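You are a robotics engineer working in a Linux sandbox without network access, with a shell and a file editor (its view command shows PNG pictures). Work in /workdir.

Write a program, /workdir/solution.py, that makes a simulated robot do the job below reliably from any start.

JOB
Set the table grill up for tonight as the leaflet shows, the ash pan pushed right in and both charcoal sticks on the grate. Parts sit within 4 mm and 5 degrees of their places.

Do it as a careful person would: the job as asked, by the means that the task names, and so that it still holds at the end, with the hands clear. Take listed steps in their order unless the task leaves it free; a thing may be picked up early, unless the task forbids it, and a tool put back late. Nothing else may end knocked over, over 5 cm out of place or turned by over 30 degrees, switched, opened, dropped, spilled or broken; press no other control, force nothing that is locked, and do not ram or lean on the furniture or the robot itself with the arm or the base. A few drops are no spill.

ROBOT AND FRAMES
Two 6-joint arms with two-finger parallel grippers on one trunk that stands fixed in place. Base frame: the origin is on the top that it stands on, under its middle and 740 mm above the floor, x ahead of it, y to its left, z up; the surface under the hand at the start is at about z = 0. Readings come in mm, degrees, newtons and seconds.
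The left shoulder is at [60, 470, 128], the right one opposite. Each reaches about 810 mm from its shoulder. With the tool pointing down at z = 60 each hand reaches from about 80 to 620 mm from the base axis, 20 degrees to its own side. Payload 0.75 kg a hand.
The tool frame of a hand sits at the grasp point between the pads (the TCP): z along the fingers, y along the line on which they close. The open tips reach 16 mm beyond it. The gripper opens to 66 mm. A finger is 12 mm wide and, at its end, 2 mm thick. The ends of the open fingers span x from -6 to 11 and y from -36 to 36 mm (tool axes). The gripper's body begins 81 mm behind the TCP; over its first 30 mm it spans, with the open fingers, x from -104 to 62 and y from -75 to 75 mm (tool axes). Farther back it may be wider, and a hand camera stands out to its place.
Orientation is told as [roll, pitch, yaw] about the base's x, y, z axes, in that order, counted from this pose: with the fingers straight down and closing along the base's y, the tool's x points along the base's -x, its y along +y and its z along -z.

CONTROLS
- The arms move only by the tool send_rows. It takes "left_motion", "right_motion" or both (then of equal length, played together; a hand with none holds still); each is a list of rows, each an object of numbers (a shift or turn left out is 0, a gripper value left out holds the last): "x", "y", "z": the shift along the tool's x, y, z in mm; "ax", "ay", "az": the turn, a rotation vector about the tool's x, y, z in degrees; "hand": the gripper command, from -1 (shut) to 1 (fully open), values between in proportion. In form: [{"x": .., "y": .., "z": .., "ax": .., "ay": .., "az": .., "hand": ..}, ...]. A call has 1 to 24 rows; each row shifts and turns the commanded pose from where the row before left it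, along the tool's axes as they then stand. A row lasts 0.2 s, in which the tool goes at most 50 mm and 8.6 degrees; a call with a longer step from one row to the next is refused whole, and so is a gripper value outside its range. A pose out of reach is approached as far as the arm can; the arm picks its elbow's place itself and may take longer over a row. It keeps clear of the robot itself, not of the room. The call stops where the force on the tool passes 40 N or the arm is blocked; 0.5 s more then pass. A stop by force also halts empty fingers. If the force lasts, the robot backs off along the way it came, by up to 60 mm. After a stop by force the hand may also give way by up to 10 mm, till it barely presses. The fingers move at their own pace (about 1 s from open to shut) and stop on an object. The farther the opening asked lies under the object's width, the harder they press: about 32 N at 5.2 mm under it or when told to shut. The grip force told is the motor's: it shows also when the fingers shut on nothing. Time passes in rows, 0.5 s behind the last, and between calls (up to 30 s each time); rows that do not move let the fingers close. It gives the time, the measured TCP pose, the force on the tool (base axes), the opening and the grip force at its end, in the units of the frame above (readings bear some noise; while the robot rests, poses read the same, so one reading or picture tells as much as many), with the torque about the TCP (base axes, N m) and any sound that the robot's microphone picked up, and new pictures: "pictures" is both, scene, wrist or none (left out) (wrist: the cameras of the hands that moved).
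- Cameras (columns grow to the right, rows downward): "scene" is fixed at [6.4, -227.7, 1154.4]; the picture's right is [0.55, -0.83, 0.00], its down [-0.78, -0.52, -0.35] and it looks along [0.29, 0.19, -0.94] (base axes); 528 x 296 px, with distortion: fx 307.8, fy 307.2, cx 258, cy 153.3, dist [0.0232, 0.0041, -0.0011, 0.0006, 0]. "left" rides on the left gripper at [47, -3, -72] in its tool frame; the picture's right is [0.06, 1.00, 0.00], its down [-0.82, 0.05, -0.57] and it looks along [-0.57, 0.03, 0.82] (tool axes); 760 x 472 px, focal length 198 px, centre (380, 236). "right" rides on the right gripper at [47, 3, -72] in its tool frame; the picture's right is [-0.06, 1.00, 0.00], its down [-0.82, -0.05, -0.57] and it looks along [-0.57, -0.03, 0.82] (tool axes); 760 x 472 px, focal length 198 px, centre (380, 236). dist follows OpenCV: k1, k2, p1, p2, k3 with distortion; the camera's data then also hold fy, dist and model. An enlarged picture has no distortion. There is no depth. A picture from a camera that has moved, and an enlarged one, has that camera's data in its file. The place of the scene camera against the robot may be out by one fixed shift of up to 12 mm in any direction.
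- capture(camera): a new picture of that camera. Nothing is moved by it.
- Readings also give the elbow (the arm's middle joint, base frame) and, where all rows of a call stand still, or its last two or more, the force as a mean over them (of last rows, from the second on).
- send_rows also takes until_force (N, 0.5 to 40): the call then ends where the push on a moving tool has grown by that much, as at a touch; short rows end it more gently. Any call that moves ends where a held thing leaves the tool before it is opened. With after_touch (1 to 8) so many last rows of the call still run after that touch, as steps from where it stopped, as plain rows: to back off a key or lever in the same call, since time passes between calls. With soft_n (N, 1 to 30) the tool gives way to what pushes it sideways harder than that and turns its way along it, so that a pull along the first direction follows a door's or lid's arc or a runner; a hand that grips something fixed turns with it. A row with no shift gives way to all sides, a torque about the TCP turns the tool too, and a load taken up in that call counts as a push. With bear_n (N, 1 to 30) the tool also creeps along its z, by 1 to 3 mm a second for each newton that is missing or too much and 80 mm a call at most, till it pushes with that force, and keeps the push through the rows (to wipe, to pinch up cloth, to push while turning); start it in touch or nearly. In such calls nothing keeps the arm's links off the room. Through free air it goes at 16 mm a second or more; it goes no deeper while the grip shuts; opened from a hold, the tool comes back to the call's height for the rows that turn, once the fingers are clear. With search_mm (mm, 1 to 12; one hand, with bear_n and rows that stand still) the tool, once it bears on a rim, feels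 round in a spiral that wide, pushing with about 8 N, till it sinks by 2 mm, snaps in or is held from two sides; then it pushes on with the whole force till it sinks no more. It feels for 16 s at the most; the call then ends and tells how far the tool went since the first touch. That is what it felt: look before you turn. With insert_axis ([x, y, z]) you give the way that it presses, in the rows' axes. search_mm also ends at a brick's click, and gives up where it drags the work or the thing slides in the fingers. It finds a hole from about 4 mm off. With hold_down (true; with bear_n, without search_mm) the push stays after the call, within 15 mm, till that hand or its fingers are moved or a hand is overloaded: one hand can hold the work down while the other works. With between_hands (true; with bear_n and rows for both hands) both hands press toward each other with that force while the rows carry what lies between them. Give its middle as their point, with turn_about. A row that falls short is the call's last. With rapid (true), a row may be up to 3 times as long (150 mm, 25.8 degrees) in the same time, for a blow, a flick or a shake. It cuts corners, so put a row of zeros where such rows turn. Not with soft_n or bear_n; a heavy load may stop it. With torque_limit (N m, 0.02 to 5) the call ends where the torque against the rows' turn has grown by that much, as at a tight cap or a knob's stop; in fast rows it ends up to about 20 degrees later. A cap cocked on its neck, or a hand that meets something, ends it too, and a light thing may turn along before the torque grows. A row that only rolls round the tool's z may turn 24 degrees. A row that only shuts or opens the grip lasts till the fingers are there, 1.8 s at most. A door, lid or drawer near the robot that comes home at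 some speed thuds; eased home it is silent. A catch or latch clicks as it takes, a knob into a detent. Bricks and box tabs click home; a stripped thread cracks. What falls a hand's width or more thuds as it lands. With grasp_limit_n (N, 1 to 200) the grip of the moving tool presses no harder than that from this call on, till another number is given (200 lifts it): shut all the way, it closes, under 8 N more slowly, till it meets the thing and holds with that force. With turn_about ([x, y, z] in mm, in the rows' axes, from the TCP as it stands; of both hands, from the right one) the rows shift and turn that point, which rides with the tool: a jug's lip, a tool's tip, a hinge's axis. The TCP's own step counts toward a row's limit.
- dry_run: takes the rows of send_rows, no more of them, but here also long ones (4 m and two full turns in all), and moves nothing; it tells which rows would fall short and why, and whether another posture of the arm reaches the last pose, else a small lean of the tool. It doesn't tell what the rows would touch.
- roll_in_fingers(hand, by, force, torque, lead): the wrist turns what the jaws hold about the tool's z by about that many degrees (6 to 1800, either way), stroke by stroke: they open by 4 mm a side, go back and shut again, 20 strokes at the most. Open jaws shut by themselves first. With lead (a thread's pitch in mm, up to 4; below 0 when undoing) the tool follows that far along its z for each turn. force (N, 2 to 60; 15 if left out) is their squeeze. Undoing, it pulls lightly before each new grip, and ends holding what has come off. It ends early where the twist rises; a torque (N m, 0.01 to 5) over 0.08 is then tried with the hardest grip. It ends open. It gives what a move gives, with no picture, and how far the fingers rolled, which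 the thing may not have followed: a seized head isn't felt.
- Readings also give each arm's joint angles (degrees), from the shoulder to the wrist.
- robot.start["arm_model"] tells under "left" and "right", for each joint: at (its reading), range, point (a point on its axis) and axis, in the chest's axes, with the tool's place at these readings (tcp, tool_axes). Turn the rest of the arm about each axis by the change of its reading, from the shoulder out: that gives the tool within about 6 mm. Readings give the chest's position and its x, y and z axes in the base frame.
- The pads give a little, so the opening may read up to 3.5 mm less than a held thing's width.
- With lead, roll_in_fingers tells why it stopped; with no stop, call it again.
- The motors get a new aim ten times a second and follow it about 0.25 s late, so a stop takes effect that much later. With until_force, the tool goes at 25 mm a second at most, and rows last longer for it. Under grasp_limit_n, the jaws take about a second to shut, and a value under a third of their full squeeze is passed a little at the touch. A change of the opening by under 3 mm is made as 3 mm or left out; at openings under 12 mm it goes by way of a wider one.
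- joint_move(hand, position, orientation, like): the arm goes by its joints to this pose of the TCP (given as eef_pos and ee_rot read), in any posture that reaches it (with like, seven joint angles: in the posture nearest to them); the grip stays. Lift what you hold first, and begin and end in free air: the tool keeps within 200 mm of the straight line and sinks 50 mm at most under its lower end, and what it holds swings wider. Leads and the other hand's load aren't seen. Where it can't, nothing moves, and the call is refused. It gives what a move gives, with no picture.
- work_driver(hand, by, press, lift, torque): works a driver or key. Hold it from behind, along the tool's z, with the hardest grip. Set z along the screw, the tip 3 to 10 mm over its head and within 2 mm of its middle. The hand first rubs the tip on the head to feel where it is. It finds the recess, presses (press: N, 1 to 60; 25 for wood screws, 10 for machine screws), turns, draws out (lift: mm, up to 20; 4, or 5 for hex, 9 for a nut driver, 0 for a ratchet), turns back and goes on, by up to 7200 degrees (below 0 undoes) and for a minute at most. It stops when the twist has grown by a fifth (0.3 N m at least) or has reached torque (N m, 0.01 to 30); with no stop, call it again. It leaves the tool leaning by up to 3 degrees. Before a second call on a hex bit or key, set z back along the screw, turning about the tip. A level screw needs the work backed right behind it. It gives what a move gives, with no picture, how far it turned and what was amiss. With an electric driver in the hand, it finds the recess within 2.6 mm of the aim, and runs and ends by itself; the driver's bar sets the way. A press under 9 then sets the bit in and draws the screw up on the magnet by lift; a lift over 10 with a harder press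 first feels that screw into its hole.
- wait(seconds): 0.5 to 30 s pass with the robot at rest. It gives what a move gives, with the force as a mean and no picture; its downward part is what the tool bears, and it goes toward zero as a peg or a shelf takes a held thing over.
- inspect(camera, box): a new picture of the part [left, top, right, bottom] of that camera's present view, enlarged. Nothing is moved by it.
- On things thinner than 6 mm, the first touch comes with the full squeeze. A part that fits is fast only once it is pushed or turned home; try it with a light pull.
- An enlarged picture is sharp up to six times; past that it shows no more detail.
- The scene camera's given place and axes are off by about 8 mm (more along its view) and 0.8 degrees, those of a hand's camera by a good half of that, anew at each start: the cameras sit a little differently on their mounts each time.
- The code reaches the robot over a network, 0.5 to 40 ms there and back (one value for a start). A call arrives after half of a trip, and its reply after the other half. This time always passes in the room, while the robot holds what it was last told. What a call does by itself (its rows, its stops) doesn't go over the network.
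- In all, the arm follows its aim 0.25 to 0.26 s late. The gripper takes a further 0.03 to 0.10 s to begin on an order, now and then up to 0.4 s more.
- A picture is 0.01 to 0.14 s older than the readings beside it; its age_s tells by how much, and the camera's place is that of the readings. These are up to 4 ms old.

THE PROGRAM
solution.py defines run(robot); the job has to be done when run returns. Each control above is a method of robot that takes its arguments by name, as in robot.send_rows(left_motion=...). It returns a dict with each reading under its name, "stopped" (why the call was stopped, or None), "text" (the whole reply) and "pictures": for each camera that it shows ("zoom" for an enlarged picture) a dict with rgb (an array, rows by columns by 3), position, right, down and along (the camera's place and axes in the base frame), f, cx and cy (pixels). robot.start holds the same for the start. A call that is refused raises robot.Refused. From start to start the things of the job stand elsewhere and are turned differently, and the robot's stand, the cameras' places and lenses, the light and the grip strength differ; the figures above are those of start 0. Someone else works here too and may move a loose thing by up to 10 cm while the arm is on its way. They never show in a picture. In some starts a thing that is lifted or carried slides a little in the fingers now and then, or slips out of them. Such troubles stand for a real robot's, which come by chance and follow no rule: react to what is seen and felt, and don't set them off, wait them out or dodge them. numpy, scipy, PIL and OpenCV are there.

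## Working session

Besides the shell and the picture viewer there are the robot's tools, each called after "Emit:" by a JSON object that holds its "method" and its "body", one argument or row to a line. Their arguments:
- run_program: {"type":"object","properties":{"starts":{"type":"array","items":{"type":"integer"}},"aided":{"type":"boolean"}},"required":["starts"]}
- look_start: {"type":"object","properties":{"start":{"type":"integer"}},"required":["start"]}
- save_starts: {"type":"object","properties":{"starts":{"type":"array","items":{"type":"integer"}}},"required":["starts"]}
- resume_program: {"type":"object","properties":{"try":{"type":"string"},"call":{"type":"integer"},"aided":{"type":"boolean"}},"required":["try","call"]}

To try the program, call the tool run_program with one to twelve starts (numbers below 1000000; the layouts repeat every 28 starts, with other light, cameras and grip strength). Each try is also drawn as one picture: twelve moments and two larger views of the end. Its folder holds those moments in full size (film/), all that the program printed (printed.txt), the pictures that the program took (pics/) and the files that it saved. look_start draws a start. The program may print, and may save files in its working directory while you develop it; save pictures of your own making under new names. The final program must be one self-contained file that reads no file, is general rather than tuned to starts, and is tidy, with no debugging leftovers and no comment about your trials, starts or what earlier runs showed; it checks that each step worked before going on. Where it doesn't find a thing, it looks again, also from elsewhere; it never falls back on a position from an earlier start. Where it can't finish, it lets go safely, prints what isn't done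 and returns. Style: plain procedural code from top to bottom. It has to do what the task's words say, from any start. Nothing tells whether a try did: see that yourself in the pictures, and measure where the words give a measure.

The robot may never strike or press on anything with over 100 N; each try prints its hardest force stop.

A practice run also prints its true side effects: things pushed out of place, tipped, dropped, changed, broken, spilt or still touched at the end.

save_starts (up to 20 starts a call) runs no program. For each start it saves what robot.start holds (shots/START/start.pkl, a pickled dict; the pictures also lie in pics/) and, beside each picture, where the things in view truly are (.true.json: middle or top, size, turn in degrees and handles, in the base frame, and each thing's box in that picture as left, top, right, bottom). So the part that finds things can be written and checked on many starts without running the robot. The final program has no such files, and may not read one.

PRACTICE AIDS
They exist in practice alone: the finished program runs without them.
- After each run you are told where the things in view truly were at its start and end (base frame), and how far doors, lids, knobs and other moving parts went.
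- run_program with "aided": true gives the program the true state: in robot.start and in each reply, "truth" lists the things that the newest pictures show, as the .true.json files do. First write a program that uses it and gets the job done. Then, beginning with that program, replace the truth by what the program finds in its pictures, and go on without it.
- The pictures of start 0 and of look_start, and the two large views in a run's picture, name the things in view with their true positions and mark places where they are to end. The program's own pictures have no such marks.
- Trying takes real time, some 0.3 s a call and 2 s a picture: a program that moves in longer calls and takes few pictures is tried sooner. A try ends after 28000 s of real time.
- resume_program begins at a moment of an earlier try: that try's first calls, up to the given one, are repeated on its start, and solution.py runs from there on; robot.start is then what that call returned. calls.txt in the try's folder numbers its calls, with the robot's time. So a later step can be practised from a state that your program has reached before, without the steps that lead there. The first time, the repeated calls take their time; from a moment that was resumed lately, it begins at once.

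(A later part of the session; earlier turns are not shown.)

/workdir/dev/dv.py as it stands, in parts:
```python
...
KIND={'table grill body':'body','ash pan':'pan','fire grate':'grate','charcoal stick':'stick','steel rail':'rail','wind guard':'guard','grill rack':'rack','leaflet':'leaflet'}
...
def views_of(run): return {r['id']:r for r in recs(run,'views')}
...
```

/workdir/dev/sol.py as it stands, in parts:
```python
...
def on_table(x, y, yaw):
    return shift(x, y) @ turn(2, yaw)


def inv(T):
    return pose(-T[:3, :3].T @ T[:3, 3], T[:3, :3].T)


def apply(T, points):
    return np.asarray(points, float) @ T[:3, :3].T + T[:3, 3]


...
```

```bash
cd /workdir/dev; export OMP_NUM_THREADS=1 OPENBLAS_NUM_THREADS=1; cat > z9.py <<'EOF'
from y3 import *
for run in sys.argv[1:]:
    last=None
    for i,r in views_of(run).items():
        b=[t for t in r['truth'] or [] if KIND.get(t['name'])=='body']; p=[t for t in r['truth'] or [] if KIND.get(t['name'])=='pan']
        if b and p and p[0]['centre'][2]>40:
            s=(tuple(b[0]['centre'][:2]),b[0]['yaw'],tuple(p[0]['centre']),p[0]['yaw'])
            c=apply(inv(on_table(*s[0],s[1])),s[2])
            if s!=last and c[1]>-50: print(run,i,r['call'],s,c,r['mounted'][-1:],[a['holds'] for a in r['arms'].values()])
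            last=s
EOF
python3 z9.py 032_start206 032_start186 032_start187 032_start188
```

```text
032_start206 24 86 ((313.0, 104.0), -103.0, (190.0, -225.0, 68.0), -90.0) [348.2 -45.8  68. ] [] [None, 'pan']
032_start206 34 126 ((313.0, 104.0), -103.0, (269.0, 113.0, 46.0), -103.0) [  1.1 -44.9  46. ] [] ['pan', None]
032_start206 35 130 ((313.0, 104.0), -103.0, (282.0, 111.0, 45.0), -103.0) [  0.2 -31.8  45. ] [] ['pan', None]
032_start206 113 411 ((313.0, 104.0), -103.0, (281.0, 111.0, 48.0), -103.0) [  0.4 -32.8  48. ] ['guard'] ['rack', None]
032_start206 114 414 ((313.0, 104.0), -103.0, (280.0, 112.0, 45.0), -103.0) [ -0.4 -34.   45. ] ['guard'] ['rack', None]
032_start186 24 82 ((369.0, 219.0), 174.0, (287.0, -118.0, 71.0), -92.0) [ 46.3 343.7  71. ] [] ['pan', None]
032_start186 28 98 ((369.0, 219.0), 174.0, (374.0, 262.0, 46.0), 174.0) [ -0.5 -43.3  46. ] [] ['pan', None]
032_start186 29 101 ((369.0, 219.0), 174.0, (373.0, 251.0, 45.0), 174.0) [ -0.6 -32.2  45. ] [] ['pan', None]
032_start186 30 107 ((369.0, 219.0), 174.0, (374.0, 251.0, 45.0), 174.0) [ -1.6 -32.3  45. ] [] [None, None]
032_start187 65 194 ((389.0, -56.0), -21.0, (373.0, -97.0, 47.0), -21.0) [ -0.2 -44.   47. ] [] [None, 'pan']
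032_start187 66 196 ((389.0, -56.0), -21.0, (378.0, -86.0, 45.0), -21.0) [  0.5 -31.9  45. ] [] [None, 'pan']
032_start188 30 102 ((320.0, -54.0), -6.0, (314.0, -99.0, 47.0), -5.0) [ -1.3 -45.4  47. ] [] [None, 'pan']
032_start188 31 106 ((320.0, -54.0), -6.0, (318.0, -86.0, 45.0), -6.0) [  1.4 -32.   45. ] [] [None, 'pan']
```

```bash
cd /workdir; ls; wc -l src/*; cat mk.sh
```

```text
__pycache__
build.sh
dev
lst.py
mk.sh
pics
runs
shots
solution.py
src
start0
   110 src/00_head.py
   208 src/10_models.py
    86 src/20_arm.py
   178 src/30_vision.py
   102 src/35_search.py
   140 src/40_room.py
   143 src/50_motion.py
   138 src/60_look.py
   112 src/70_survey.py
   193 src/75_plan.py
   126 src/77_tow.py
   180 src/78_observe.py
   196 src/80_handle.py
    85 src/85_recover.py
   126 src/90_run.py
  2123 total
#!/bin/sh
# mk.sh -> solution.py with logging; mk.sh final -> the tidy file
cd /workdir; cat src/[0-9]*.py > dev/sol.py
if [ "$1" = final ]; then grep -v '#dev$' dev/sol.py > solution.py; else cat dev/sol.py dev/harness.py > solution.py; fi
printf 'def log(*a): pass\ndef drove(*a): pass\n' >> dev/sol.py
python3 -m py_compile solution.py
```

```bash
cd /workdir; cat src/80_handle*
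```

```text
# ---------------------------------------------------------------- handling the parts

WATCHED = ("rail", "guard", "rack")   # what the holding hand's own camera sees too little of, so that the other one watches
PLAY = {"pan": 2.4, "grate": 2.4, "stick": 2.4, "rail": 1.1, "guard": 1.3, "rack": 1.8}   # how far off a part may be and still go in
PUSH_HOME = {"pan": (0, 4, -1.5)}   # how far beyond its seat a part is commanded, if not just downward
SIDESTEPS = ((0, 0), (0, 0), (0, 0.8), (0, -0.8), (0.8, 0), (-0.8, 0), (0.5, 1.5), (-0.5, -1.5))   # in parts of the play


def go_to(hand, T, width=None):
    """Takes the tool to T by a free way, with the other arm out of it."""
    q = posture(hand, T)
    if q is None:
        raise Trouble(f"out of the {hand} arm's reach")
    park(OTHER[hand])
    travel(hand, q, width)


def take_hold(name, plan):
    """Shuts the fingers on a resting thing; gives the tool's pose in the thing's frame."""
    hand, taking = plan["hand"], plan["taking"]
    arm, hover, closing = ARMS[hand], way_to_grasp(WHERE[name] @ taking)[0], plan["held"][:3, 1]
    go_to(hand, hover, 66 if hand_clear([hover], 66, obstacles(WHERE), 10, 0) else plan["open"])
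    arm["plan"], arm["exit"] = plan, hover
    view = look(hand)
    observe(view, name, 6)
    watch(view, hand_shells(WHERE[name] @ taking, plan["open"]), name)
    glide(hand, way_to_grasp(WHERE[name] @ taking)[1], 8, plan["open"])
    observe(look(hand), name, 2)
    settle(hand, way_to_grasp(WHERE[name] @ taking)[1], 1.5)
    FAILED.append((hand, WHERE[name] @ taking))
    if not ease(hand, WHERE[name] @ taking, 16):
        raise Trouble(f"the {hand} hand did not get to the {name}")
    observe(look(hand), name, 1.5)
    settle(hand, WHERE[name] @ taking, 1.8, 1.5)
    miss = step_between(taking, inv(WHERE[name]) @ tool_of(hand))[:3]
    set_jaws(hand, 0)
    log("shut", name, miss, arm["width"])  #dev
    if not -2.5 < arm["width"] - plan["shut"] < 2.5 + 0.4 * apart(taking, plan["held"])[1]:
        raise Trouble(f"the {name} was not gripped")
    FAILED.pop()
    return pose(miss - closing * (closing @ miss)) @ plan["held"]


def pick(name, plan):
    """Takes a part up, or the pan out of its slot."""
    hand = plan["hand"]
    arm = ARMS[hand]
    arm["grasp"] = take_hold(name, plan)
    place = inv(WHERE["body"]) @ WHERE[name]
    out = WHERE["body"][:3, :3] @ (0, -172 - place[1, 3], 3) if name == "pan" and place[2, 3] > 15 else np.array([0, 0, 55])
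    arm["holds"], arm["exit"] = name, shift(*out) @ tool_of(hand)
    glide(hand, shift(*(10 * unit(out))) @ tool_of(hand), 4, free=False)
    back_out(hand)
    observe_load(hand, look(hand))


def back_out(hand):
    """Takes the hand from where it works back into free air."""
    goal, ARMS[hand]["exit"] = ARMS[hand]["exit"], None
    if goal is not None:
        glide(hand, goal, 8)


def let_go(hand):
    """Takes the strain off the arm, opens the fingers, a little higher up if they are hemmed in, and draws them back."""
    arm = ARMS[hand]
    arm["holds"] = None
    glide(hand, tool_of(hand), free=False)
    for _ in range(3):
        set_jaws(hand, arm["plan"]["free"])
        if arm["width"] > arm["plan"]["free"] - 3.5:
            break
        log("hemmed", arm["width"])  #dev
        set_jaws(hand, 0)
        glide(hand, shift(z=2.5) @ tool_of(hand), free=False)
    arm["exit"], nearer, _ = way_to_grasp(tool_of(hand), 45)
    glide(hand, nearer, 5)
    back_out(hand)


def put_down(name, plan):
    """Sets the held part on the table, where the plan's way ends."""
    hand, way = plan["hand"], plan["way"]
    arm = ARMS[hand]

    def grasp():
        return arm["grasp"] if apart(arm["grasp"], plan["held"])[1] < 8 else plan["held"]

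    go_to(hand, shift(z=max(0, -height_of([(model_of(name), way[-1] @ grasp() @ inv(arm["grasp"]))]))) @ way[0] @ grasp())
    view = look(hand)
    with contextlib.suppress(Trouble):
        observe_load(hand, view)
    watch(view, [(model_of(name), way[-1])], name)
    arm["exit"] = tool_of(hand)
    glide(hand, way[1] @ grasp(), 6)
    ease(hand, shift(z=-2) @ way[2] @ grasp(), free=False)
    let_go(hand)
    WHERE[name] = way[2]
    observe(look(hand), name, 4)


def aim_load(hand, place):
    """The tool's pose that has its load at a place in the body's frame."""
    return WHERE["body"] @ place @ ARMS[hand]["grasp"]


def measure(hand, doubt):
    """Finds out how a hand's load stands to the body. A stick is too dark to be made out inside it."""
    kind, view = kind_of(ARMS[hand]["holds"]), look(hand)
    body_doubt = observe_body(view, doubt)
    if kind != "stick":
        observe_load(hand, view)
    if kind in WATCHED:
        cross_check(hand, view, body_doubt)


def advance(hand, before, place, last):
    """Takes a load from one place of its way in to the next; where it catches, it is tried again a little to the side.
    What it missed by is made up for, unless it caught so early that the push has bent the arm aside."""
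    name = ARMS[hand]["holds"]
    points, play = model_of(name)["points"], PLAY[kind_of(name)]
    push = np.array(PUSH_HOME.get(kind_of(name), (0, 0, -2))) * last
    along, offset = unit(place[:3, 3] - before[:3, 3]), np.zeros(3)
    sides = np.array([(1, 0, 0), np.cross((1, 0, 0), along)])
    for attempt, sidestep in enumerate(SIDESTEPS):
        aside = offset + play * (sidestep @ sides)
        if attempt:
            glide(hand, aim_load(hand, shift(*aside) @ before), 5)
            measure(hand, 1.5)
        settle(hand, aim_load(hand, shift(*aside) @ before), 0.5 * play, 1.8)
        log("settled", name, step_between(tool_of(hand), aim_load(hand, shift(*aside) @ before)))  #dev
        ease(hand, aim_load(hand, shift(*(aside + push)) @ place), 30 if last else 22, not last)
        measure(hand, 1.5)
        reached = inv(WHERE["body"]) @ WHERE[name]
        behind, miss = ((apply(place, points) - apply(reached, points)) @ along).max(), place[:3, 3] - reached[:3, 3]
        log("down" if last else "at", name, attempt, step_between(reached, place), round(behind, 1))  #dev
        if behind < (3.5 if last else 4.5) and (not last or np.linalg.norm(miss[:2]) < 1.6 + 0.2 * attempt):
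            return
        offset = np.clip(0.5 * offset + 0.6 * (behind < 15) * (sides @ miss) @ sides, -play, play)
    raise Trouble(f"the {name} did not go in")


def put_in(name, plan):
    """Takes the held part along the plan's way to its seat, guided by pictures of both it and the body; gives that seat."""
    hand, way = plan["hand"], inv(WHERE["body"]) @ plan["way"]
    go_to(hand, aim_load(hand, way[0]))
    view = look(hand)
    observe_load(hand, view)
    watch(view, [(model_of(name), WHERE[name])], name)
    tools = np.array([aim_load(hand, place) for place in way])
    qs, reached = postures(hand, tools)
    if not reached.all() or not hand_clear(tools, plan["shut"], obstacles(WHERE, [name]), finger_room(name) - 2.5, 2):
        raise Trouble(f"the {name} sits badly in the fingers")
    body_doubt = observe_body(view, 5)
    if kind_of(name) in WATCHED:
        J = lever(WHERE["body"], plan["way"][-1])
        known = {name: np.linalg.inv(load_doubt(hand, plan["way"][-1]) + J @ body_doubt @ J.T)}
        travel(OTHER[hand], vantage(OTHER[hand], [(qs[k], {name: plan["way"][k]}) for k in (1, -1)], known), 66)
        cross_check(hand, view, body_doubt)
    ARMS[hand]["exit"] = tools[0]
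    for k in range(1, len(way)):
        advance(hand, way[k - 1], way[k], k == len(way) - 1)
    let_go(hand)
    return way[-1]


def draw_body(stroke):
    """Slides the body along a stroke by one of its walls. The arm is soft, so the command leads by what the tool lags,
    and it lies a little high, which eases the body on its feet."""
    hand, moves = stroke["hand"], inv(stroke["path"][0]) @ stroke["path"]
    grasp = take_hold("body", stroke)
    path, lag, last = WHERE["body"] @ moves, np.zeros(6), tool_of(hand)
    for B in list(path[1:]) + [path[-1]] * 2:
        aim = shift(z=2.5) @ nudge(B @ grasp, lag)
        postures_on = line_path(hand, last, aim, 3.5)
        if postures_on is None:
            break
        try:
            drive(hand, postures_on, free=False)
        except Trouble:
            FAILED.append((hand, tool_of(hand)))
            break
        behind = step_between(tool_of(hand), B @ grasp)
        log("tow", behind, ARMS[hand]["force"])  #dev
        set_place("body", flat(tool_of(hand) @ inv(grasp)))
        last, lag = aim, np.clip(lag + 0.6 * behind, -35, 35) * (1, 1, 0, 0, 0, 0)
    glide(hand, tool_of(hand), free=False)
    set_place("body", flat(tool_of(hand) @ inv(grasp)))
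    let_go(hand)
    B, view = WHERE["body"], look(hand)
    set_place("body", flat(locate(MODELS["body"], screened([view], "body"), B, spread(B, (4, 4, 2), (0.5, 0.5, 8), B @ pose(grasp[:3, 3])))["pose"]))
    observe(view, "body", 3)
    set_place("body", flat(WHERE["body"]))
    log("towed", step_between(path[-1], WHERE["body"]), step_between(B, WHERE["body"]))  #dev
```

```bash
cd /workdir; cat src/75_plan* src/50_motion*
```

```text
# ---------------------------------------------------------------- planning how to move a part

PAD = shift(2, 0, 10)   # the middle of the pads' working ends, in the tool frame


def new_grip(at, tips, closing, tilts, lean, jaws, cost=0, roll=0):
    """A way to hold a thing: where the pads go, how low their tips reach, the direction in which they close, how the
    tool may tilt about that direction and lean across it, the openings for coming, holding and leaving, and how far
    the gripped faces are rolled from upright."""
    return dict(zip(("open", "shut", "free"), jaws), at=at, tips=tips, closing=closing, tilts=tilts, lean=lean, cost=cost, roll=roll)


GRIPS = {
    "pan": [new_grip((0, -66), 8, 90, range(-60, 1, 10), 10, (34, 14, 26))]
    + [new_grip((x, 0), 7, 90, (-30, -15, 0, 15, 30), 0, (24, 2, 16), 2) for x in (-49, 49)],
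    "grate": [new_grip((0, 0), 18, 90, range(-40, 41, 10), 20, (30, 8, 22))],
    "stick": [new_grip((0, 0), 11, 90, range(-40, 41, 10), 0, (opening, 35, 44), cost) for opening, cost in ((50, 0), (44, 2))]
    + [new_grip((2 * side, 0), 13, 90, (-20, 0, 20), 0, (41, 30.5, 39), 4, 30 * side) for side in (-1, 1)],
    "rail": [new_grip((0, 0), 2, 0, range(-45, 46, 15), 30, (26, 14, 20))],
    "guard": [new_grip((0, 28.6), 36, 0, range(-45, 46, 15), 30, (30, 3, 16))],
    "tipped guard": [new_grip((x, 0), 30, 90, (-60, -45, -30), 0, (20, 3, 14)) for x in (-122, 122)],
    "rack": [new_grip((0, -6), 10, 90, range(-30, 31, 10), 0, (32, 27, 30.2))],
}
SEATS = {   # where each kind of part belongs, in the body's frame
    "pan": [shift(0, -29.5, SLOT_FLOOR)], "grate": [shift(z=LEDGE)], "stick": [shift(x, 0, LEDGE + 8) for x in (-56, 56)],
    "rail": [shift(0, y, NOTCH_FLOOR) for y in (37, -37)], "guard": [shift(0, 43.4, RIM)], "rack": [shift(z=119)],
}
WAYS_IN = {   # the shifts from its seat through which a part is brought in
    "pan": [(0, -142, 2.7), (0, -124, 2.7), (0, -70, 2.7), (0, -12, 2.2)], "grate": [(0, 0, 90), (0, 0, 72), (0, 0, 8)],
    "stick": [(0, 0, 78), (0, 0, 12)], "rail": [(0, 0, 32), (0, 0, 12)], "guard": [(0, 0, 46), (0, 0, 26), (0, 0, 14)],
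    "rack": [(0, 0, 45), (0, 0, 17)],
}
WAY_DOWN = np.array([shift(z=z) for z in (55, 8, 0)])
HAND_OVER = 3.0   # what it costs to set a part down and take it again


def grasp_pose(grip, tilt, flip, lean=0):
    """The tool's pose in the frame of the thing that it takes. Leaning, it keeps its lower finger off the table."""
    t, a = np.radians([abs(tilt), abs(lean)])
    dip = (6 * np.cos(t) + 5 * np.sin(t)) * np.cos(a)
    back = max(0, 0.5 + (grip["open"] / 2 + 2) * np.sin(a) - grip["tips"]) / np.cos(a)
    return (shift(*grip["at"], grip["tips"] + dip) @ turn(2, grip["closing"]) @ turn(0, lean + grip["roll"]) @ shift(z=back)
            @ turn(1, tilt) @ turn(2, flip) @ DOWN @ inv(PAD))


@functools.cache
def grasps_of(kind, most_lean):
    """Each grasp has the tool's pose on the resting part ("taking") and once the jaws have squared the part ("held")."""
    return [dict(grip, hand=hand, cost=grip["cost"] + (tilt / 35) ** 2 + (lean / 10) ** 2,
                 taking=grasp_pose(grip, tilt, flip, lean), held=grasp_pose(grip, tilt, flip))
            for hand in HANDS for grip in GRIPS[kind] for tilt in grip["tilts"] for flip in (0, 180)
            for lean in range(-30, 31, 5) if abs(lean) <= min(most_lean, grip["lean"])]


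def twins(kind, T):
    """The poses in which a part looks and fits the same."""
    return [T @ turn(2, angle) for angle in range(0, 360, TURNS.get(kind, 360))]


def usual_seat(name):
    return SEATS[kind_of(name)][name.endswith("2")]


def built_up_to(name, B):
    """The body at B, with the parts of the leaflet's earlier steps in their seats."""
    earlier = [other for other in PARTS[:PARTS.index(name)] if kind_of(other) != kind_of(name)]
    return {"body": B, **{other: B @ usual_seat(other) for other in earlier}}


def free_seats(kind):
    taken = [WHERE[name] for name in MOUNTED if kind_of(name) == kind]
    return [seat for seat in SEATS[kind] if all(apart(WHERE["body"] @ seat, T)[0] > 20 for T in taken)]


def ways_in(kind, seats):
    """The poses, in the body's frame, through which a part may get to one of the seats."""
    return np.array([[shift(*step) @ twin for step in WAYS_IN[kind]] + [twin] for seat in seats for twin in twins(kind, seat)])


def way_to_grasp(T, back=60):
    """The tool's poses on its way to a grasp at T: it comes from above and along its fingers, in their plane."""
    away = unit((0, 0, 1) - T[..., 2:3, 1] * T[..., :3, 1] - T[..., :3, 2])
    way = np.repeat(T[..., None, :, :], 3, -3)
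    way[..., :3, 3] += np.array([back, back / 2, 0])[:, None] * away[..., None, :]
    return way


def hand_clear(tools, width, others, fingers, palm):
    return all(clearance(shells[:1], others, palm) >= palm and clearance(shells[1:], others, fingers) >= fingers
               and height_of(shells[:1]) > palm for T in tools[::-1] for shells in [hand_shells(T, width)])


def finger_room(name):
    """How far the fingers keep from everything while they put a part in."""
    return 5 if name == "pan" else 0.5


def arm_clear(hand, tools, others):
    for q, reached, T in zip(*postures(hand, tools), tools):
        shells, links = hand_shells(T, 66), link_shells(hand, q)
        if not reached or clearance(links[1:], others, 12) < 12 or clearance(shells, links[:1], 8) < 8 or wall_gap(shells + links) < 0:
            return False
    return True


def can_pick(name, grasp, T, layout):
    others, tools = obstacles(layout, [name]), way_to_grasp(T @ grasp["taking"])
    parts, lifted = [(model_of(other), layout[other]) for other in PARTS if other in layout and other != name], shift(z=30) @ T
    return (hand_clear(tools, grasp["open"], others, 2.5, 8) and arm_clear(grasp["hand"], tools, others)
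            and (name == "pan" or clearance([(model_of(name), lifted)], parts, 0) > -3))


def can_put(name, grasp, way, layout, touching):
    """Whether a held part can go along a way, coming near only the things in `touching`, and the hand can leave it there."""
    others, tools = obstacles(layout, [name]), np.vstack([way @ grasp["held"], way_to_grasp(way[-1] @ grasp["held"], 30)[:2]])
    part = [(model_of(name), T) for T in way]
    return (hand_clear(tools, grasp["free"], others, finger_room(name), 9) and arm_clear(grasp["hand"], tools, others)
            and clearance(part, obstacles(layout, [name] + touching), 6) >= 6 and wall_gap(part) > 15)


def tipped(name):
    return name == "guard" and tilt_of(WHERE[name]) > 60


def failures(hand, tool):
    """How often a grasp like this one has not worked."""
    return sum(hand == other and max(apart(tool, T)) < 15 for other, T in FAILED)


def pick_options(name, T, most_lean):
    """The grasps within reach for a part at T, the cheapest first."""
    options = [dict(grasp, cost=grasp["cost"] + strain(grasp["hand"], way_to_grasp(tool), name) + 5 * failures(grasp["hand"], tool))
               for grasp in grasps_of("tipped guard" if tipped(name) else kind_of(name), most_lean) for tool in [T @ grasp["taking"]]]
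    return sorted((grasp for grasp in options if np.isfinite(grasp["cost"])), key=lambda grasp: grasp["cost"])


def direct_move(name):
    """The best grasp, with its way, that takes a part to a free seat in one go; or None."""
    ways = WHERE["body"] @ ways_in(kind_of(name), free_seats(kind_of(name)))
    plans = [dict(grasp, cost=grasp["cost"] + extra, way=way) for grasp in pick_options(name, WHERE[name], 10) if not tipped(name)
             for way, extra in zip(ways, strain(grasp["hand"], ways @ grasp["held"], name)) if np.isfinite(extra)]
    return next((plan for plan in sorted(plans, key=lambda plan: plan["cost"])
                 if can_pick(name, plan, WHERE[name], WHERE) and can_put(name, plan, plan["way"], WHERE, ["body"] + MOUNTED)), None)


def ways_to_pick(name, layout):
    """The grasps by which a part can be taken from where it lies, each in its least leaning form."""
    found = []
    for grasp in pick_options(name, layout[name], 30):
        known = any(grasp["hand"] == other["hand"] and np.allclose(grasp["held"], other["held"]) for other in found)
        if not known and can_pick(name, grasp, layout[name], layout):
            found.append(grasp)
    return found


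def move_aside(name, firsts, body, keep_out):
    """One of the grasps `firsts`, with a way that sets the part down on a free spot, if possible one from which it can
    go to its seat once the body stands at `body`; or None."""
    if not firsts:
        return None
    kind, thing, grill = kind_of(name), model_of(name), built_up_to(name, body)
    ways = body @ ways_in(kind, free_seats(kind))
    seconds = [grasp for grasp in grasps_of(kind, 0) if any(can_put(name, grasp, way, dict(grill, leaflet=WHERE["leaflet"]), list(grill))
                                                            for way in ways[np.isfinite(strain(grasp["hand"], ways @ grasp["held"], name))])]
    spots = np.array([on_table(*row) for row in RNG.uniform((40, -600, -180), (600, min(WHERE["leaflet"][1, 3] + 150, 500), 180), (9000, 3))])
    spots = spots[is_free(thing, spots, obstacles(WHERE, [name]) + keep_out, 18)]
    there = np.array([grasp["cost"] + strain(grasp["hand"], spots[:, None] @ (WAY_DOWN @ grasp["held"]), name) for grasp in firsts])
    onward = np.array([grasp["cost"] + strain(grasp["hand"], way_to_grasp(spots @ grasp["held"]), name) for grasp in seconds]
                      + [12 + np.linalg.norm(spots[:, :2, 3] - body[:2, 3], axis=1) / 50])
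    costs = there.min(0) + onward.min(0) + np.linalg.norm(spots[:, :2, 3] - WHERE[name][:2, 3], axis=1) / 400
    for k in np.argsort(costs)[:np.isfinite(costs).sum()]:
        way = spots[k] @ WAY_DOWN
        if wall_gap([(thing, spots[k])]) > 50 and (onward[:, k].min() >= 12 or any(
                can_pick(name, grasp, spots[k], {**WHERE, **grill}) for grasp, cost in zip(seconds, onward[:, k]) if cost < 12)):
            for n in np.argsort(there[:, k])[:np.isfinite(there[:, k]).sum()]:
                if can_put(name, firsts[n], way, WHERE, []):
                    return dict(firsts[n], way=way)
    return None


def is_free(thing, spots, others, margin):
    """On which of many spots a thing keeps a margin from all others, as seen from above."""
    low, cell = np.array([-400, -1000]), 4
    plan = np.full((500, 350), 255, np.uint8)
    for other, T in others:
        points = apply(T, other["points"])
        cv2.fillConvexPoly(plan, cv2.convexHull(((points[points[:, 2] < 200, :2] - low) / cell).astype(np.int32)), 0)
    room = cv2.distanceTransform(plan, cv2.DIST_L2, 3) * cell
    outline = np.unique(np.round(thing["points"][:, :2] / 10), axis=0) * 10
    cells = ((outline @ spots[:, :2, :2].transpose(0, 2, 1) + spots[:, None, :2, 3] - low) / cell).astype(int)
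    return room[cells[..., 1], cells[..., 0]].min(1) > margin


# ---------------------------------------------------------------- moving

def read_tool(reply, hand):
    return pose(reply[hand + "_eef_pos"], Rotation.from_euler("xyz", reply[hand + "_ee_rot"], degrees=True).as_matrix()) @ DOWN


def note(reply):
    """Takes over a reply's readings; the pose and the joint angles make up for each other's rounding."""
    for hand, arm in ARMS.items():
        joints = np.delete(reply[hand + "_joint angles"], 2)
        J = jacobian(hand, joints)
        arm["read"] = joints + np.linalg.solve(J.T @ J + np.eye(6), J.T @ step_between(tool_at(hand, joints), read_tool(reply, hand)))
        arm["q"] = arm["read"] + arm["offsets"]
        arm["width"], arm["force"] = reply[hand + "_gripper_width"], np.array(reply[hand + "_ft_force"])
        if arm["holds"]:
            WHERE[arm["holds"]] = tool_of(hand) @ inv(arm["grasp"])
    return reply


def wake(robot):
    ROBOT["link"] = robot
    for notes in (WHERE, MOUNTED, FAILED, MISSED):
        notes.clear()
    for hand in HANDS:
        ARMS[hand] = {"offsets": np.zeros(6), "mount": camera_mount(hand), "holds": None, "grasp": None,
                      "learnt": np.zeros((3, 6)), "command": read_tool(robot.start, hand), "sure": False, "plan": None, "exit": None,
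                      "lens": new_view(robot.start["pictures"][hand], None)}
    note(robot.start)


def take_command(hand):
    """Makes the commanded pose known, by commanding the posture that the arm is in."""
    arm = ARMS[hand]
    q = arm["read"] + lead(hand, arm["read"], np.zeros(6, int))
    T = tool_at(hand, q)
    angles = Rotation.from_matrix((T @ DOWN)[:3, :3]).as_euler("xyz", degrees=True)
    with contextlib.suppress(ROBOT["link"].Refused):
        reply = note(ROBOT["link"].joint_move(hand=hand, position=T[:3, 3].tolist(), orientation=angles.tolist(), like=np.insert(q, 2, 0).tolist()))
        arm["command"], arm["sure"] = T, not reply["stopped"]


def lead(hand, q, way):
    """How far the command must lead each joint, against its load and, in the way it goes, its friction."""
    arm, frames = ARMS[hand], joint_frames(hand, q)
    elbow, wrist = ((frames[k][:3, 3] - shoulder(hand)) @ frames[0][:3, 0] / 1000 for k in (2, 3))
    load = -(1 + heaviness(arm["holds"])) * np.array([0, 0.94 * elbow + 2.06 * wrist, 1.55 * (wrist - elbow), 0, 0, 0])
    friction = np.array([0.16, 0.17, 0.33, 0.14, 0.18, 0.2]) + np.array([0, 0.56, 0.22, 0, 0, 0]) * np.abs(load)
    return load + way * friction + arm["learnt"][way, range(6)]


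def send(hand, aims, width=None, **options):
    """Commands the tool through the poses `aims`, a row each unless a step is too long for one."""
    arm, rows = ARMS[hand], []
    for aim in aims:
        whole, start = step_between(arm["command"], aim), arm["command"]
        count = int(max(np.linalg.norm(whole[:3]) / 48, np.linalg.norm(whole[3:]) / 8.3)) + 1
        for k in range(count):
            following = nudge(start, whole * (k + 1) / count)
            rows.append(dict(zip(("x", "y", "z", "ax", "ay", "az"), step_between(np.eye(4), inv(arm["command"]) @ following).tolist())))
            arm["command"] = following
    if width is not None:
        rows[0]["hand"] = float(np.clip(width / 33 - 1, -1, 1))
    for first in range(0, len(rows), 24):
        reply = note(ROBOT["link"].send_rows(**{hand + "_motion": rows[first:first + 24]}, **options))
        if reply["stopped"]:
            arm["command"] = read_tool(reply, hand)
            for each in ARMS.values():
                each["sure"] = False
            raise Trouble(f"the {hand} arm was {reply['stopped'].split(';')[0]}")
    return reply


def drive(hand, path, width=None, free=True):
    """Goes through the postures of a path. In free air, what the joints fall short by is learnt."""
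    arm = ARMS[hand]
    wanted, learnt, aims = [arm["read"]] + [q - arm["offsets"] for q in path], arm["learnt"], []
    learnt *= np.exp(-np.abs(wanted[-1] - wanted[0]) / 40)
    for k, q in enumerate(wanted[1:], 1):
        change = q - wanted[max(k - 3, 0)]
        way = (np.sign(change) * (np.abs(change) > (0.05, 0.08, 0.08, 0.06, 0.06, 0.08))).astype(int)
        aims.append(tool_at(hand, q + lead(hand, q, way)))
    send(hand, aims, width)
    drove(hand, wanted, way, free)  #dev
    if free:
        learnt[way, range(6)] += (0.3 if len(path) > 1 else 0.5) * np.clip(wanted[-1] - arm["read"], -0.4, 0.4) * (way != 0)
        learnt[0] = (learnt[1] + learnt[-1]) / 2
        np.clip(learnt, -0.7, 0.7, out=learnt)


def travel(hand, goal, width=None):
    """Takes the arm to a posture by a free way."""
    arm = ARMS[hand]
    if not arm["sure"]:
        take_command(hand)
    corners = [arm["q"]] + route(hand, arm["q"], goal, max(arm["width"], width or 0), around(hand), load_of(hand))
    drive(hand, [q for a, b in zip(corners, corners[1:]) for q in joint_path(a, b)], width)
    arm["sure"] &= bool(np.abs(arm["q"] - goal).max() < 1.2)


def glide(hand, T, step=12.0, width=None, free=True):
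    """Takes the tool to T in a straight line, `step` mm a row."""
    path = line_path(hand, tool_of(hand), T, step)
    if path is None:
        raise Trouble(f"out of the {hand} arm's reach")
    drive(hand, path, width, free)


def ease(hand, T, stretch=14.0, free=True):
    """Takes the tool slowly to T in short stretches; False as soon as something holds it back."""
    start = tool_of(hand)
    whole = step_between(start, T)
    count = int(np.linalg.norm(whole[:3]) / stretch) + 1
    for k in range(count):
        aim = nudge(start, whole * (k + 1) / count)
        for _ in range(3):
            glide(hand, aim, 4, free=free)
            log("ease", step_between(tool_of(hand), aim), ARMS[hand]["force"])  #dev
            if step_between(tool_of(hand), aim)[:3] @ unit(whole[:3]) < 5:
                break
        else:
            return False
    return True


def misfit(thing, A, B):
    """How far a thing's points at A lie from those at B at most: across, and in height."""
    moves = np.abs(apply(A, thing["points"]) - apply(B, thing["points"]))
    return np.array([np.hypot(moves[:, 0], moves[:, 1]).max(), moves[:, 2].max()])


def settle(hand, T, limit, height=2.5):
    """Corrects the tool's pose in free air till its load, or else its fingers, are within limits of where T has them."""
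    thing, grasp = load_of(hand) or (FINGERS[1], np.eye(4))
    for _ in range(4):
        if np.all(misfit(thing, tool_of(hand) @ inv(grasp), T @ inv(grasp)) < (limit, height)):
            break
        glide(hand, T)


def set_jaws(hand, width, **options):
    send(hand, [ARMS[hand]["command"]], width, **options)
```

```bash
cd /workdir; cat src/85_recover.py src/90_run.py src/78_observe.py
```

```text
# ---------------------------------------------------------------- when something has gone wrong

def close_look(target, distance, lowest):
    """A picture of a point from above, by whichever hand gets there."""
    for hand in sorted(HANDS, key=lambda hand: np.linalg.norm(shoulder(hand) - target)):
        with contextlib.suppress(Trouble):
            go_to(hand, tool_at(hand, viewpoint(hand, target, distance, lowest)), 66)
            return look(hand)
    raise Trouble("no hand gets to a place to look from")


def back_off(hand):
    """Backs a hand out of what it was doing."""
    arm = ARMS[hand]
    if arm["holds"] and arm["width"] < 0.5 * arm["plan"]["shut"]:
        forget(arm["holds"])
        arm["holds"] = None
    if arm["exit"] is not None and not arm["holds"]:
        set_jaws(hand, max(arm["width"], arm["plan"]["free"]))
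    back_out(hand)


def empty_hand(hand):
    """Sets what a hand still holds down on a free spot."""
    name = ARMS[hand]["holds"]
    if name:
        with contextlib.suppress(Trouble):
            confirm_body([scan(OTHER[hand], WHERE["body"][:3, 3], 420, 300)])
        plan = move_aside(name, [ARMS[hand]["plan"]], WHERE["body"], [] if name == "pan" else pan_lane(WHERE["body"]))
        if plan is None:
            raise Trouble(f"there is no room to set the {name} down")
        put_down(name, plan)


def stand_clear():
    """Leaves both hands empty and out of the way."""
    for hand in HANDS:
        back_off(hand)
    for hand in HANDS:
        empty_hand(hand)
    with contextlib.suppress(Trouble):
        park("left")
    park("right")
    park("left")


def confirm_body(views):
    """Fits the body anew, and searches for it if it is no longer in its place."""
    B = WHERE["body"]
    fits = [fit_near([view], "body", B, 5) for view in clearest(screened(views, "body"), MODELS["body"], B, 3)]
    steps = [step_between(B, flat(fit["pose"])) for fit in fits if fit["match"] > 0.62]
    found = flat(nudge(B, np.mean(steps, 0))) if steps else find_body(views)
    set_place("body", min((found, found @ turn(2, 180)), key=lambda T: apart(T, B)[1]))


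def search(name, views):
    """Finds a lost part: each likely place is looked at closely."""
    thing, B = model_of(name), WHERE["body"]
    found = candidates(name, views, TABLE) + (candidates(name, views, TABLE, ON_ITS_BACK) if name == "guard" else [])
    places = [T for _, T in sorted(found, key=lambda pair: -pair[0])[:3]]
    for T in list(B @ ways_in(kind_of(name), free_seats(kind_of(name)))[:, -1]) + [T for other, T in MISSED if other == name][-1:]:
        fit = fit_askew(clearest(screened(views, name), thing, T, 3), name, T)
        if fit["match"] > 0.5:
            places.insert(1, fit["pose"])
    for T in places:
        fit = fit_near([close_look(T[:3, 3], 230, T[2, 3] + 140)], name, T, 4)
        if convincing(fit) and fit["match"] > 0.6:
            WHERE[name] = fit["pose"]
            return
    raise Trouble(f"the {name} was not found")


def look_over(scatter):
    """Looks at everything anew, and searches for what is no longer in its place."""
    views = [view for hand in HANDS for view in sweep(hand, scatter)]
    confirm_body(views)
    for name in [name for name in loose_parts() if name in WHERE]:
        T = WHERE[name]
        if not any(convincing(fit_near([view], name, T, 4)) for view in clearest(screened(views, name), model_of(name), T, 3)):
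            forget(name)
    for name in loose_parts():
        if name not in WHERE:
            search(name, views)


# ---------------------------------------------------------------- the job

MOST_TROUBLES = 14
OVER = {"grate": ("stick", "rail", "rack"), "stick": ("rail", "rack"), "rail": ("rack",)}   # what lies over a part once it is in


def set_aside(name, body, keep_out):
    """Moves a part to a free spot from which it can later be mounted; False if no hand can take it there."""
    plan = move_aside(name, ways_to_pick(name, WHERE), body, keep_out + ([] if name == "pan" else pan_lane(body)))
    log("aside", name, plan and (plan["hand"], plan["at"], plan["taking"][:3, 2], plan["way"][-1][:2, 3]))  #dev
    if plan:
        pick(name, plan)
        put_down(name, plan)
    return plan is not None


def bring_body_in_reach():
    """Slides the body to where the hands can put the remaining parts in, clearing its path first."""
    goal = None
    for _ in range(12):
        if workable(WHERE["body"]) and (goal is None or remoteness(WHERE["body"], goal) < 30):
            return
        path = None if goal is None else tow_path(goal)
        path = plan_tow() if path is None or len(path) == 1 else path + [goal]
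        goal = path[-1]
        log("tow plan", len(path), WHERE["body"][:2, 3], round(yaw_of(WHERE["body"])), goal[:2, 3], round(yaw_of(goal)))  #dev
        for name in in_the_way(path):
            if not set_aside(name, goal, [(MODELS["body"], B) for B in path]):
                raise Trouble(f"the {name} cannot be moved out of the body's way")
        draw_body(next_stroke(WHERE["body"], goal))
    raise Trouble("the grill's body did not get within reach")


def make_way(name):
    """Does one thing toward mounting a part that cannot go to its seat directly."""
    B = WHERE["body"]
    lane_blocked = name == "pan" and not way_open(name, B, WHERE)
    if not lane_blocked and set_aside(name, B, []):
        return
    crowded = pan_lane(B) if lane_blocked else [(model_of(name), WHERE[name])]
    gaps = sorted((clearance([(model_of(other), WHERE[other])], crowded, 300), other) for other in loose_parts() if other != name)
    if not any(set_aside(other, B, crowded) for room, other in gaps[:3] if room < 110):
        raise Trouble(f"no hand can take the {name}")


def lies_in_seat(name):
    """The free seat in which a part already lies, or None."""
    for seat in ways_in(kind_of(name), free_seats(kind_of(name)))[:, -1]:
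        if max(apart(WHERE["body"] @ seat, WHERE[name])) < 8:
            if sits(name, seat, [examine([name])]):
                return seat
            if name not in WHERE:
                raise Trouble(f"the {name} is not where it should be")
    return None


def bring_to_seat(name):
    """Takes a part to a free seat, makes sure that it sits there, and gives that seat."""
    for _ in range(6):
        plan = direct_move(name)
        if plan:
            break
        make_way(name)
    else:
        raise Trouble(f"no way was found to bring the {name} to its seat")
    log("plan", name, plan["hand"], plan["taking"][:3, 2])  #dev
    hand, B = plan["hand"], WHERE["body"]
    pick(name, plan)
    seat = put_in(name, plan)
    WHERE[name] = WHERE["body"] @ seat
    if hand_clear([tool_of(hand)], 66, obstacles(WHERE), 4, 0):
        set_jaws(hand, 66)
    views = [look(hand)]
    observe_body(views[0], 3)
    if kind_of(name) in WATCHED:
        views.append(anchored(look(OTHER[hand], ["body", name])))
    if not sits(name, seat, views):
        raise Trouble(f"the {name} does not sit as it should")
    if apart(B, WHERE["body"])[0] < 8 and apart(B, WHERE["body"])[1] < 2.5:
        set_place("body", B)
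    return seat


def mount(name):
    seat = lies_in_seat(name)
    if seat is None:
        bring_body_in_reach()
        seat = bring_to_seat(name)
    MOUNTED.append(name)
    WHERE[name] = WHERE["body"] @ seat


def check_grill():
    """Looks the mounted parts over, but for what the rack covers. One that is out of its seat counts as loose again,
    and so does what lies over it."""
    names = [name for name in MOUNTED if "rack" not in MOUNTED or kind_of(name) not in ("grate", "stick")]
    views = [examine(names)] if names else []
    for name in names:
        if not sits(name, inv(WHERE["body"]) @ WHERE[name], views, 4.2):
            MOUNTED[:] = [other for other in MOUNTED if other != name and kind_of(other) not in OVER.get(kind_of(name), ())]
            raise Trouble(f"the {name} is out of its seat")


def run(robot):
    wake(robot)
    for troubles in range(MOST_TROUBLES):
        try:
            stand_clear()
            if "leaflet" not in WHERE:
                survey(20 * troubles)
            if troubles or any(name not in WHERE for name in PARTS):
                look_over(60)
                check_grill()
            while loose_parts():
                mount(loose_parts()[0])
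            check_grill()
            break
        except Trouble as trouble:
            log("TROUBLE", trouble)  #dev
            print(f"Trying again: {trouble}.")
    for _ in range(3):
        with contextlib.suppress(Trouble):
            stand_clear()
    print("Not done: " + ", ".join(loose_parts()) + "." if loose_parts() else "The grill is set up.")


# ---------------------------------------------------------------- following the things with the cameras

def set_place(name, T):
    """Notes where a thing is; what is mounted goes with the body."""
    if name == "body":
        for other in MOUNTED:
            WHERE[other] = T @ inv(WHERE["body"]) @ WHERE[other]
    WHERE[name] = T


def forget(name):
    """Gives up what was known of a part's place, so that it is searched for."""
    MISSED.append((name, WHERE.pop(name)))


def lose(name):
    if name in PARTS:
        forget(name)
    raise Trouble(f"the {name} is not where it should be")


def fit_near(views, name, T, doubt, tilt=0.6):
    """Fits a resting thing that should lie within about `doubt` of T."""
    thing = model_of(name)
    fit = locate(thing, screened(views, name), T, spread(T, (doubt, doubt, 1 + 1.7 * tilt), (tilt, tilt, doubt * 50 / thing["radius"])))
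    log("observe", name, fit, T, views[0])  #dev
    return fit


def fit_askew(views, name, T):
    """Fits a part that may lie askew near T. Its bars make for many false fits, so the best of several counts."""
    views, doubt = screened(views, name), spread(T, (12, 12, 6), (6, 6, 3))
    return max((locate(model_of(name), views, T, doubt) for _ in range(10)), key=lambda fit: fit["match"] * min(1, fit["count"] / 60))


def convincing(fit):
    return fit["match"] > 0.5 and fit["worst"] > 0.2 and fit["count"] >= 15


def observe(view, name, doubt):
    """Corrects a resting thing's pose from a view."""
    fit = fit_near([view], name, WHERE[name], doubt)
    if not convincing(fit) and (name != "body" or fit["match"] < 0.6):
        lose(name)
    set_place(name, fit["pose"])


def observe_body(view, doubt):
    """Corrects the body's pose from a view, unless that shows too little of it to tell; gives the pose's covariance."""
    doubt = doubt if len(visible_edges(screened([view], "body")[0], MODELS["body"], WHERE["body"])) > 120 else min(doubt, 1.2)
    fit = fit_near([view], "body", WHERE["body"], doubt)
    if fit["match"] > 0.55 and tilt_of(fit["pose"]) < 1.6:
        set_place("body", fit["pose"])
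        return 4 * fit["covariance"] + spread(WHERE["body"], 0.25, 0.1)
    if fit["match"] < 0.55 and fit["count"] > (40 if fit["match"] < 0.35 else 150):
        lose("body")
    return spread(WHERE["body"], 2, 0.5)


def anchored(view):
    """A view with its camera's pose corrected so that the body appears where it is known to stand."""
    B = WHERE["body"]
    fit = locate(MODELS["body"], screened([view], "body"), B, spread(B, 2.5, 0.5, view["camera"]) + spread(B, (3, 3, 1.5), (0.6, 0.6, 1.5)))
    log("anchor", "body", fit, B, view)  #dev
    if fit["match"] < 0.5:
        lose("body")
    change = B @ inv(fit["pose"])
    return dict(view, camera=change @ view["camera"], screens=[(planes, change @ T) for planes, T in view["screens"]])


def in_good_view(view, name, T):
    """Whether a view shows enough of a thing at T to tell if it is there."""
    thing = model_of(name)
    shown = len(visible_edges(screened([view], name)[0], thing, T))
    return shown > max(20, 0.15 * len(thing["edges"])) and apart(view["camera"], T)[0] < 450


def watch(view, shells, but):
    """Makes sure that none of the loose parts near some shells has been moved. One that was missed before
    and then found in the same place is just hard to see."""
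    for name, T in list(WHERE.items()):
        if name in loose_parts() and name != but and clearance([(model_of(name), T)], shells, 100) < 100 and in_good_view(view, name, T) \
                and all(other != name or apart(T, place)[0] > 10 for other, place in MISSED) and fit_near([view], name, T, 4)["match"] < 0.45:
            lose(name)


def set_load(hand, T):
    ARMS[hand]["grasp"], WHERE[ARMS[hand]["holds"]] = inv(T) @ tool_of(hand), T


def in_fingers(hand, T, shifts, turns):
    """Covariance of a load at T that may have slid and swung between the pads, which close along y; a rail cannot roll there."""
    pad = T @ ARMS[hand]["grasp"] @ PAD
    along, rolls = unit(np.cross(pad[:3, 1], T[:3, 2])), kind_of(ARMS[hand]["holds"]) != "rail"
    return spread(T, shifts, (turns[0] if rolls else 0.05, *turns[1:]), pose(pad[:3, 3], np.c_[along, pad[:3, 1], np.cross(along, pad[:3, 1])]))


def load_doubt(hand, T):
    """What a hand's own camera leaves in doubt of its load at T; of the rack, it has a good view."""
    return in_fingers(hand, T, (2.5, 0.25, 2.5), (0.5, 1.5, 0.2)) / (5 if ARMS[hand]["holds"] == "rack" else 1)


def observe_load(hand, view):
    """Corrects how a hand's load sits in the fingers, from its own view. The larger a slip, the more clearly it has to fit better."""
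    def merit(fit):
        return fit["match"] + 0.4 * fit["worst"]

    name = ARMS[hand]["holds"]
    T, thing, views = WHERE[name], model_of(name), screened([view], name)
    fit = refine(thing, views, T, T, in_fingers(hand, T, (0.8, 0.4, 0.8), (0.5, 0.7, 0.5)))
    for shifts, turns in (((1.5, 0.7, 1.5), (2, 3, 1.5)), ((7, 1, 7), (6, 12, 3)), ((10, 1, 10), (8, 30, 4))):
        if fit["match"] < 0.55 or turns[1] < 30:
            wider = locate(thing, views, T, in_fingers(hand, T, shifts, turns))
            if merit(wider) > merit(fit) + max(0.09, 0.015 * max(apart(wider["pose"], T))):
                fit = wider
    log("load", name, fit, T, view)  #dev
    if fit["match"] < 0.42:
        raise Trouble(f"the {name} is not in the {hand} hand as it should be")
    set_load(hand, fit["pose"])


def cross_check(hand, own, body_doubt):
    """Corrects how a hand's load stands to the body, from the other hand's view. Each gives way by as much as it is in doubt.
    If the load does not show where the hand's own view has it, it is searched for in both."""
    name = ARMS[hand]["holds"]
    thing, B, view = model_of(name), WHERE["body"], anchored(look(OTHER[hand], ["body", name]))
    for _ in range(3):
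        T = WHERE[name]
        J, doubt = lever(B, T), load_doubt(hand, T)
        whole = doubt + J @ body_doubt @ J.T + blind_spot(view, T)
        fit = locate(thing, screened([view], name), T, whole)
        log("cross", name, fit, T, view)  #dev
        if fit["count"] < 15:
            return
        if convincing(fit) or fit["match"] > 0.65:
            pull = np.linalg.solve(whole, step_between(T, fit["pose"]))
            set_place("body", nudge(B, -body_doubt @ J.T @ pull))
            set_load(hand, nudge(T, doubt @ pull))
            log("merged", name, dict(fit, pose=WHERE[name]), T, view)  #dev
            return
        set_load(hand, locate(thing, screened([own, view], name), T, in_fingers(hand, T, (9, 1, 9), (5, 12, 3)))["pose"])
    raise Trouble(f"the {name} is not in the {hand} hand as it should be")


def examine(names, views=()):
    """An enlarged view of some parts at the body, from the place where it adds most to the given views."""
    places = {name: WHERE[name] for name in names}
    known = {name: np.linalg.inv(spread(T, 2.5, 1.3)) + sum(insight(view, name, T) for view in views) for name, T in places.items()}
    for hand in sorted(HANDS, key=lambda hand: np.linalg.norm(shoulder(hand) - WHERE["body"][:3, 3])):
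        park(OTHER[hand])
        with contextlib.suppress(Unreachable):
            travel(hand, vantage(hand, [(ARMS[OTHER[hand]]["q"], places)], known), 66)
            return anchored(look(hand, ["body"] + names))
    raise Unreachable("no hand gets to a place to look from")


def sits(name, seat, views, limit=3.3):
    """Whether a part is within a limit of a seat of the body. Unless the views show it there, more are taken.
    A part that is not there has its place noted, or is forgotten if it does not show at all. A stick is too dark to show well."""
    T, dark = WHERE["body"] @ seat, kind_of(name) == "stick"
    for more in (2, 1, 0):
        fit = fit_near(views, name, T, 2.5, 1.3)
        if not dark and fit["match"] < 0.68 and fit["count"] > 40:
            askew = fit_askew(views, name, T)
            fit = askew if askew["match"] > fit["match"] + 0.15 and askew["count"] > 40 else fit
        seated = max(apart(fit["pose"], T)) < limit and misfit(model_of(name), fit["pose"], T)[1] < limit + 0.5
        log("sits", name, step_between(inv(WHERE["body"]) @ fit["pose"], seat), misfit(model_of(name), fit["pose"], T), round(fit["match"], 2))  #dev
        if seated and convincing(fit) and (dark or fit["match"] > 0.57):
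            return True
        if more:
            views = views + [examine([name], views)]
    if fit["match"] < (0.35 if dark else 0.53) and fit["count"] > 40:
        forget(name)
        return False
    if not seated and (convincing(fit) or not dark and fit["count"] > 40):
        WHERE[name] = fit["pose"]
        return False
    return True
```

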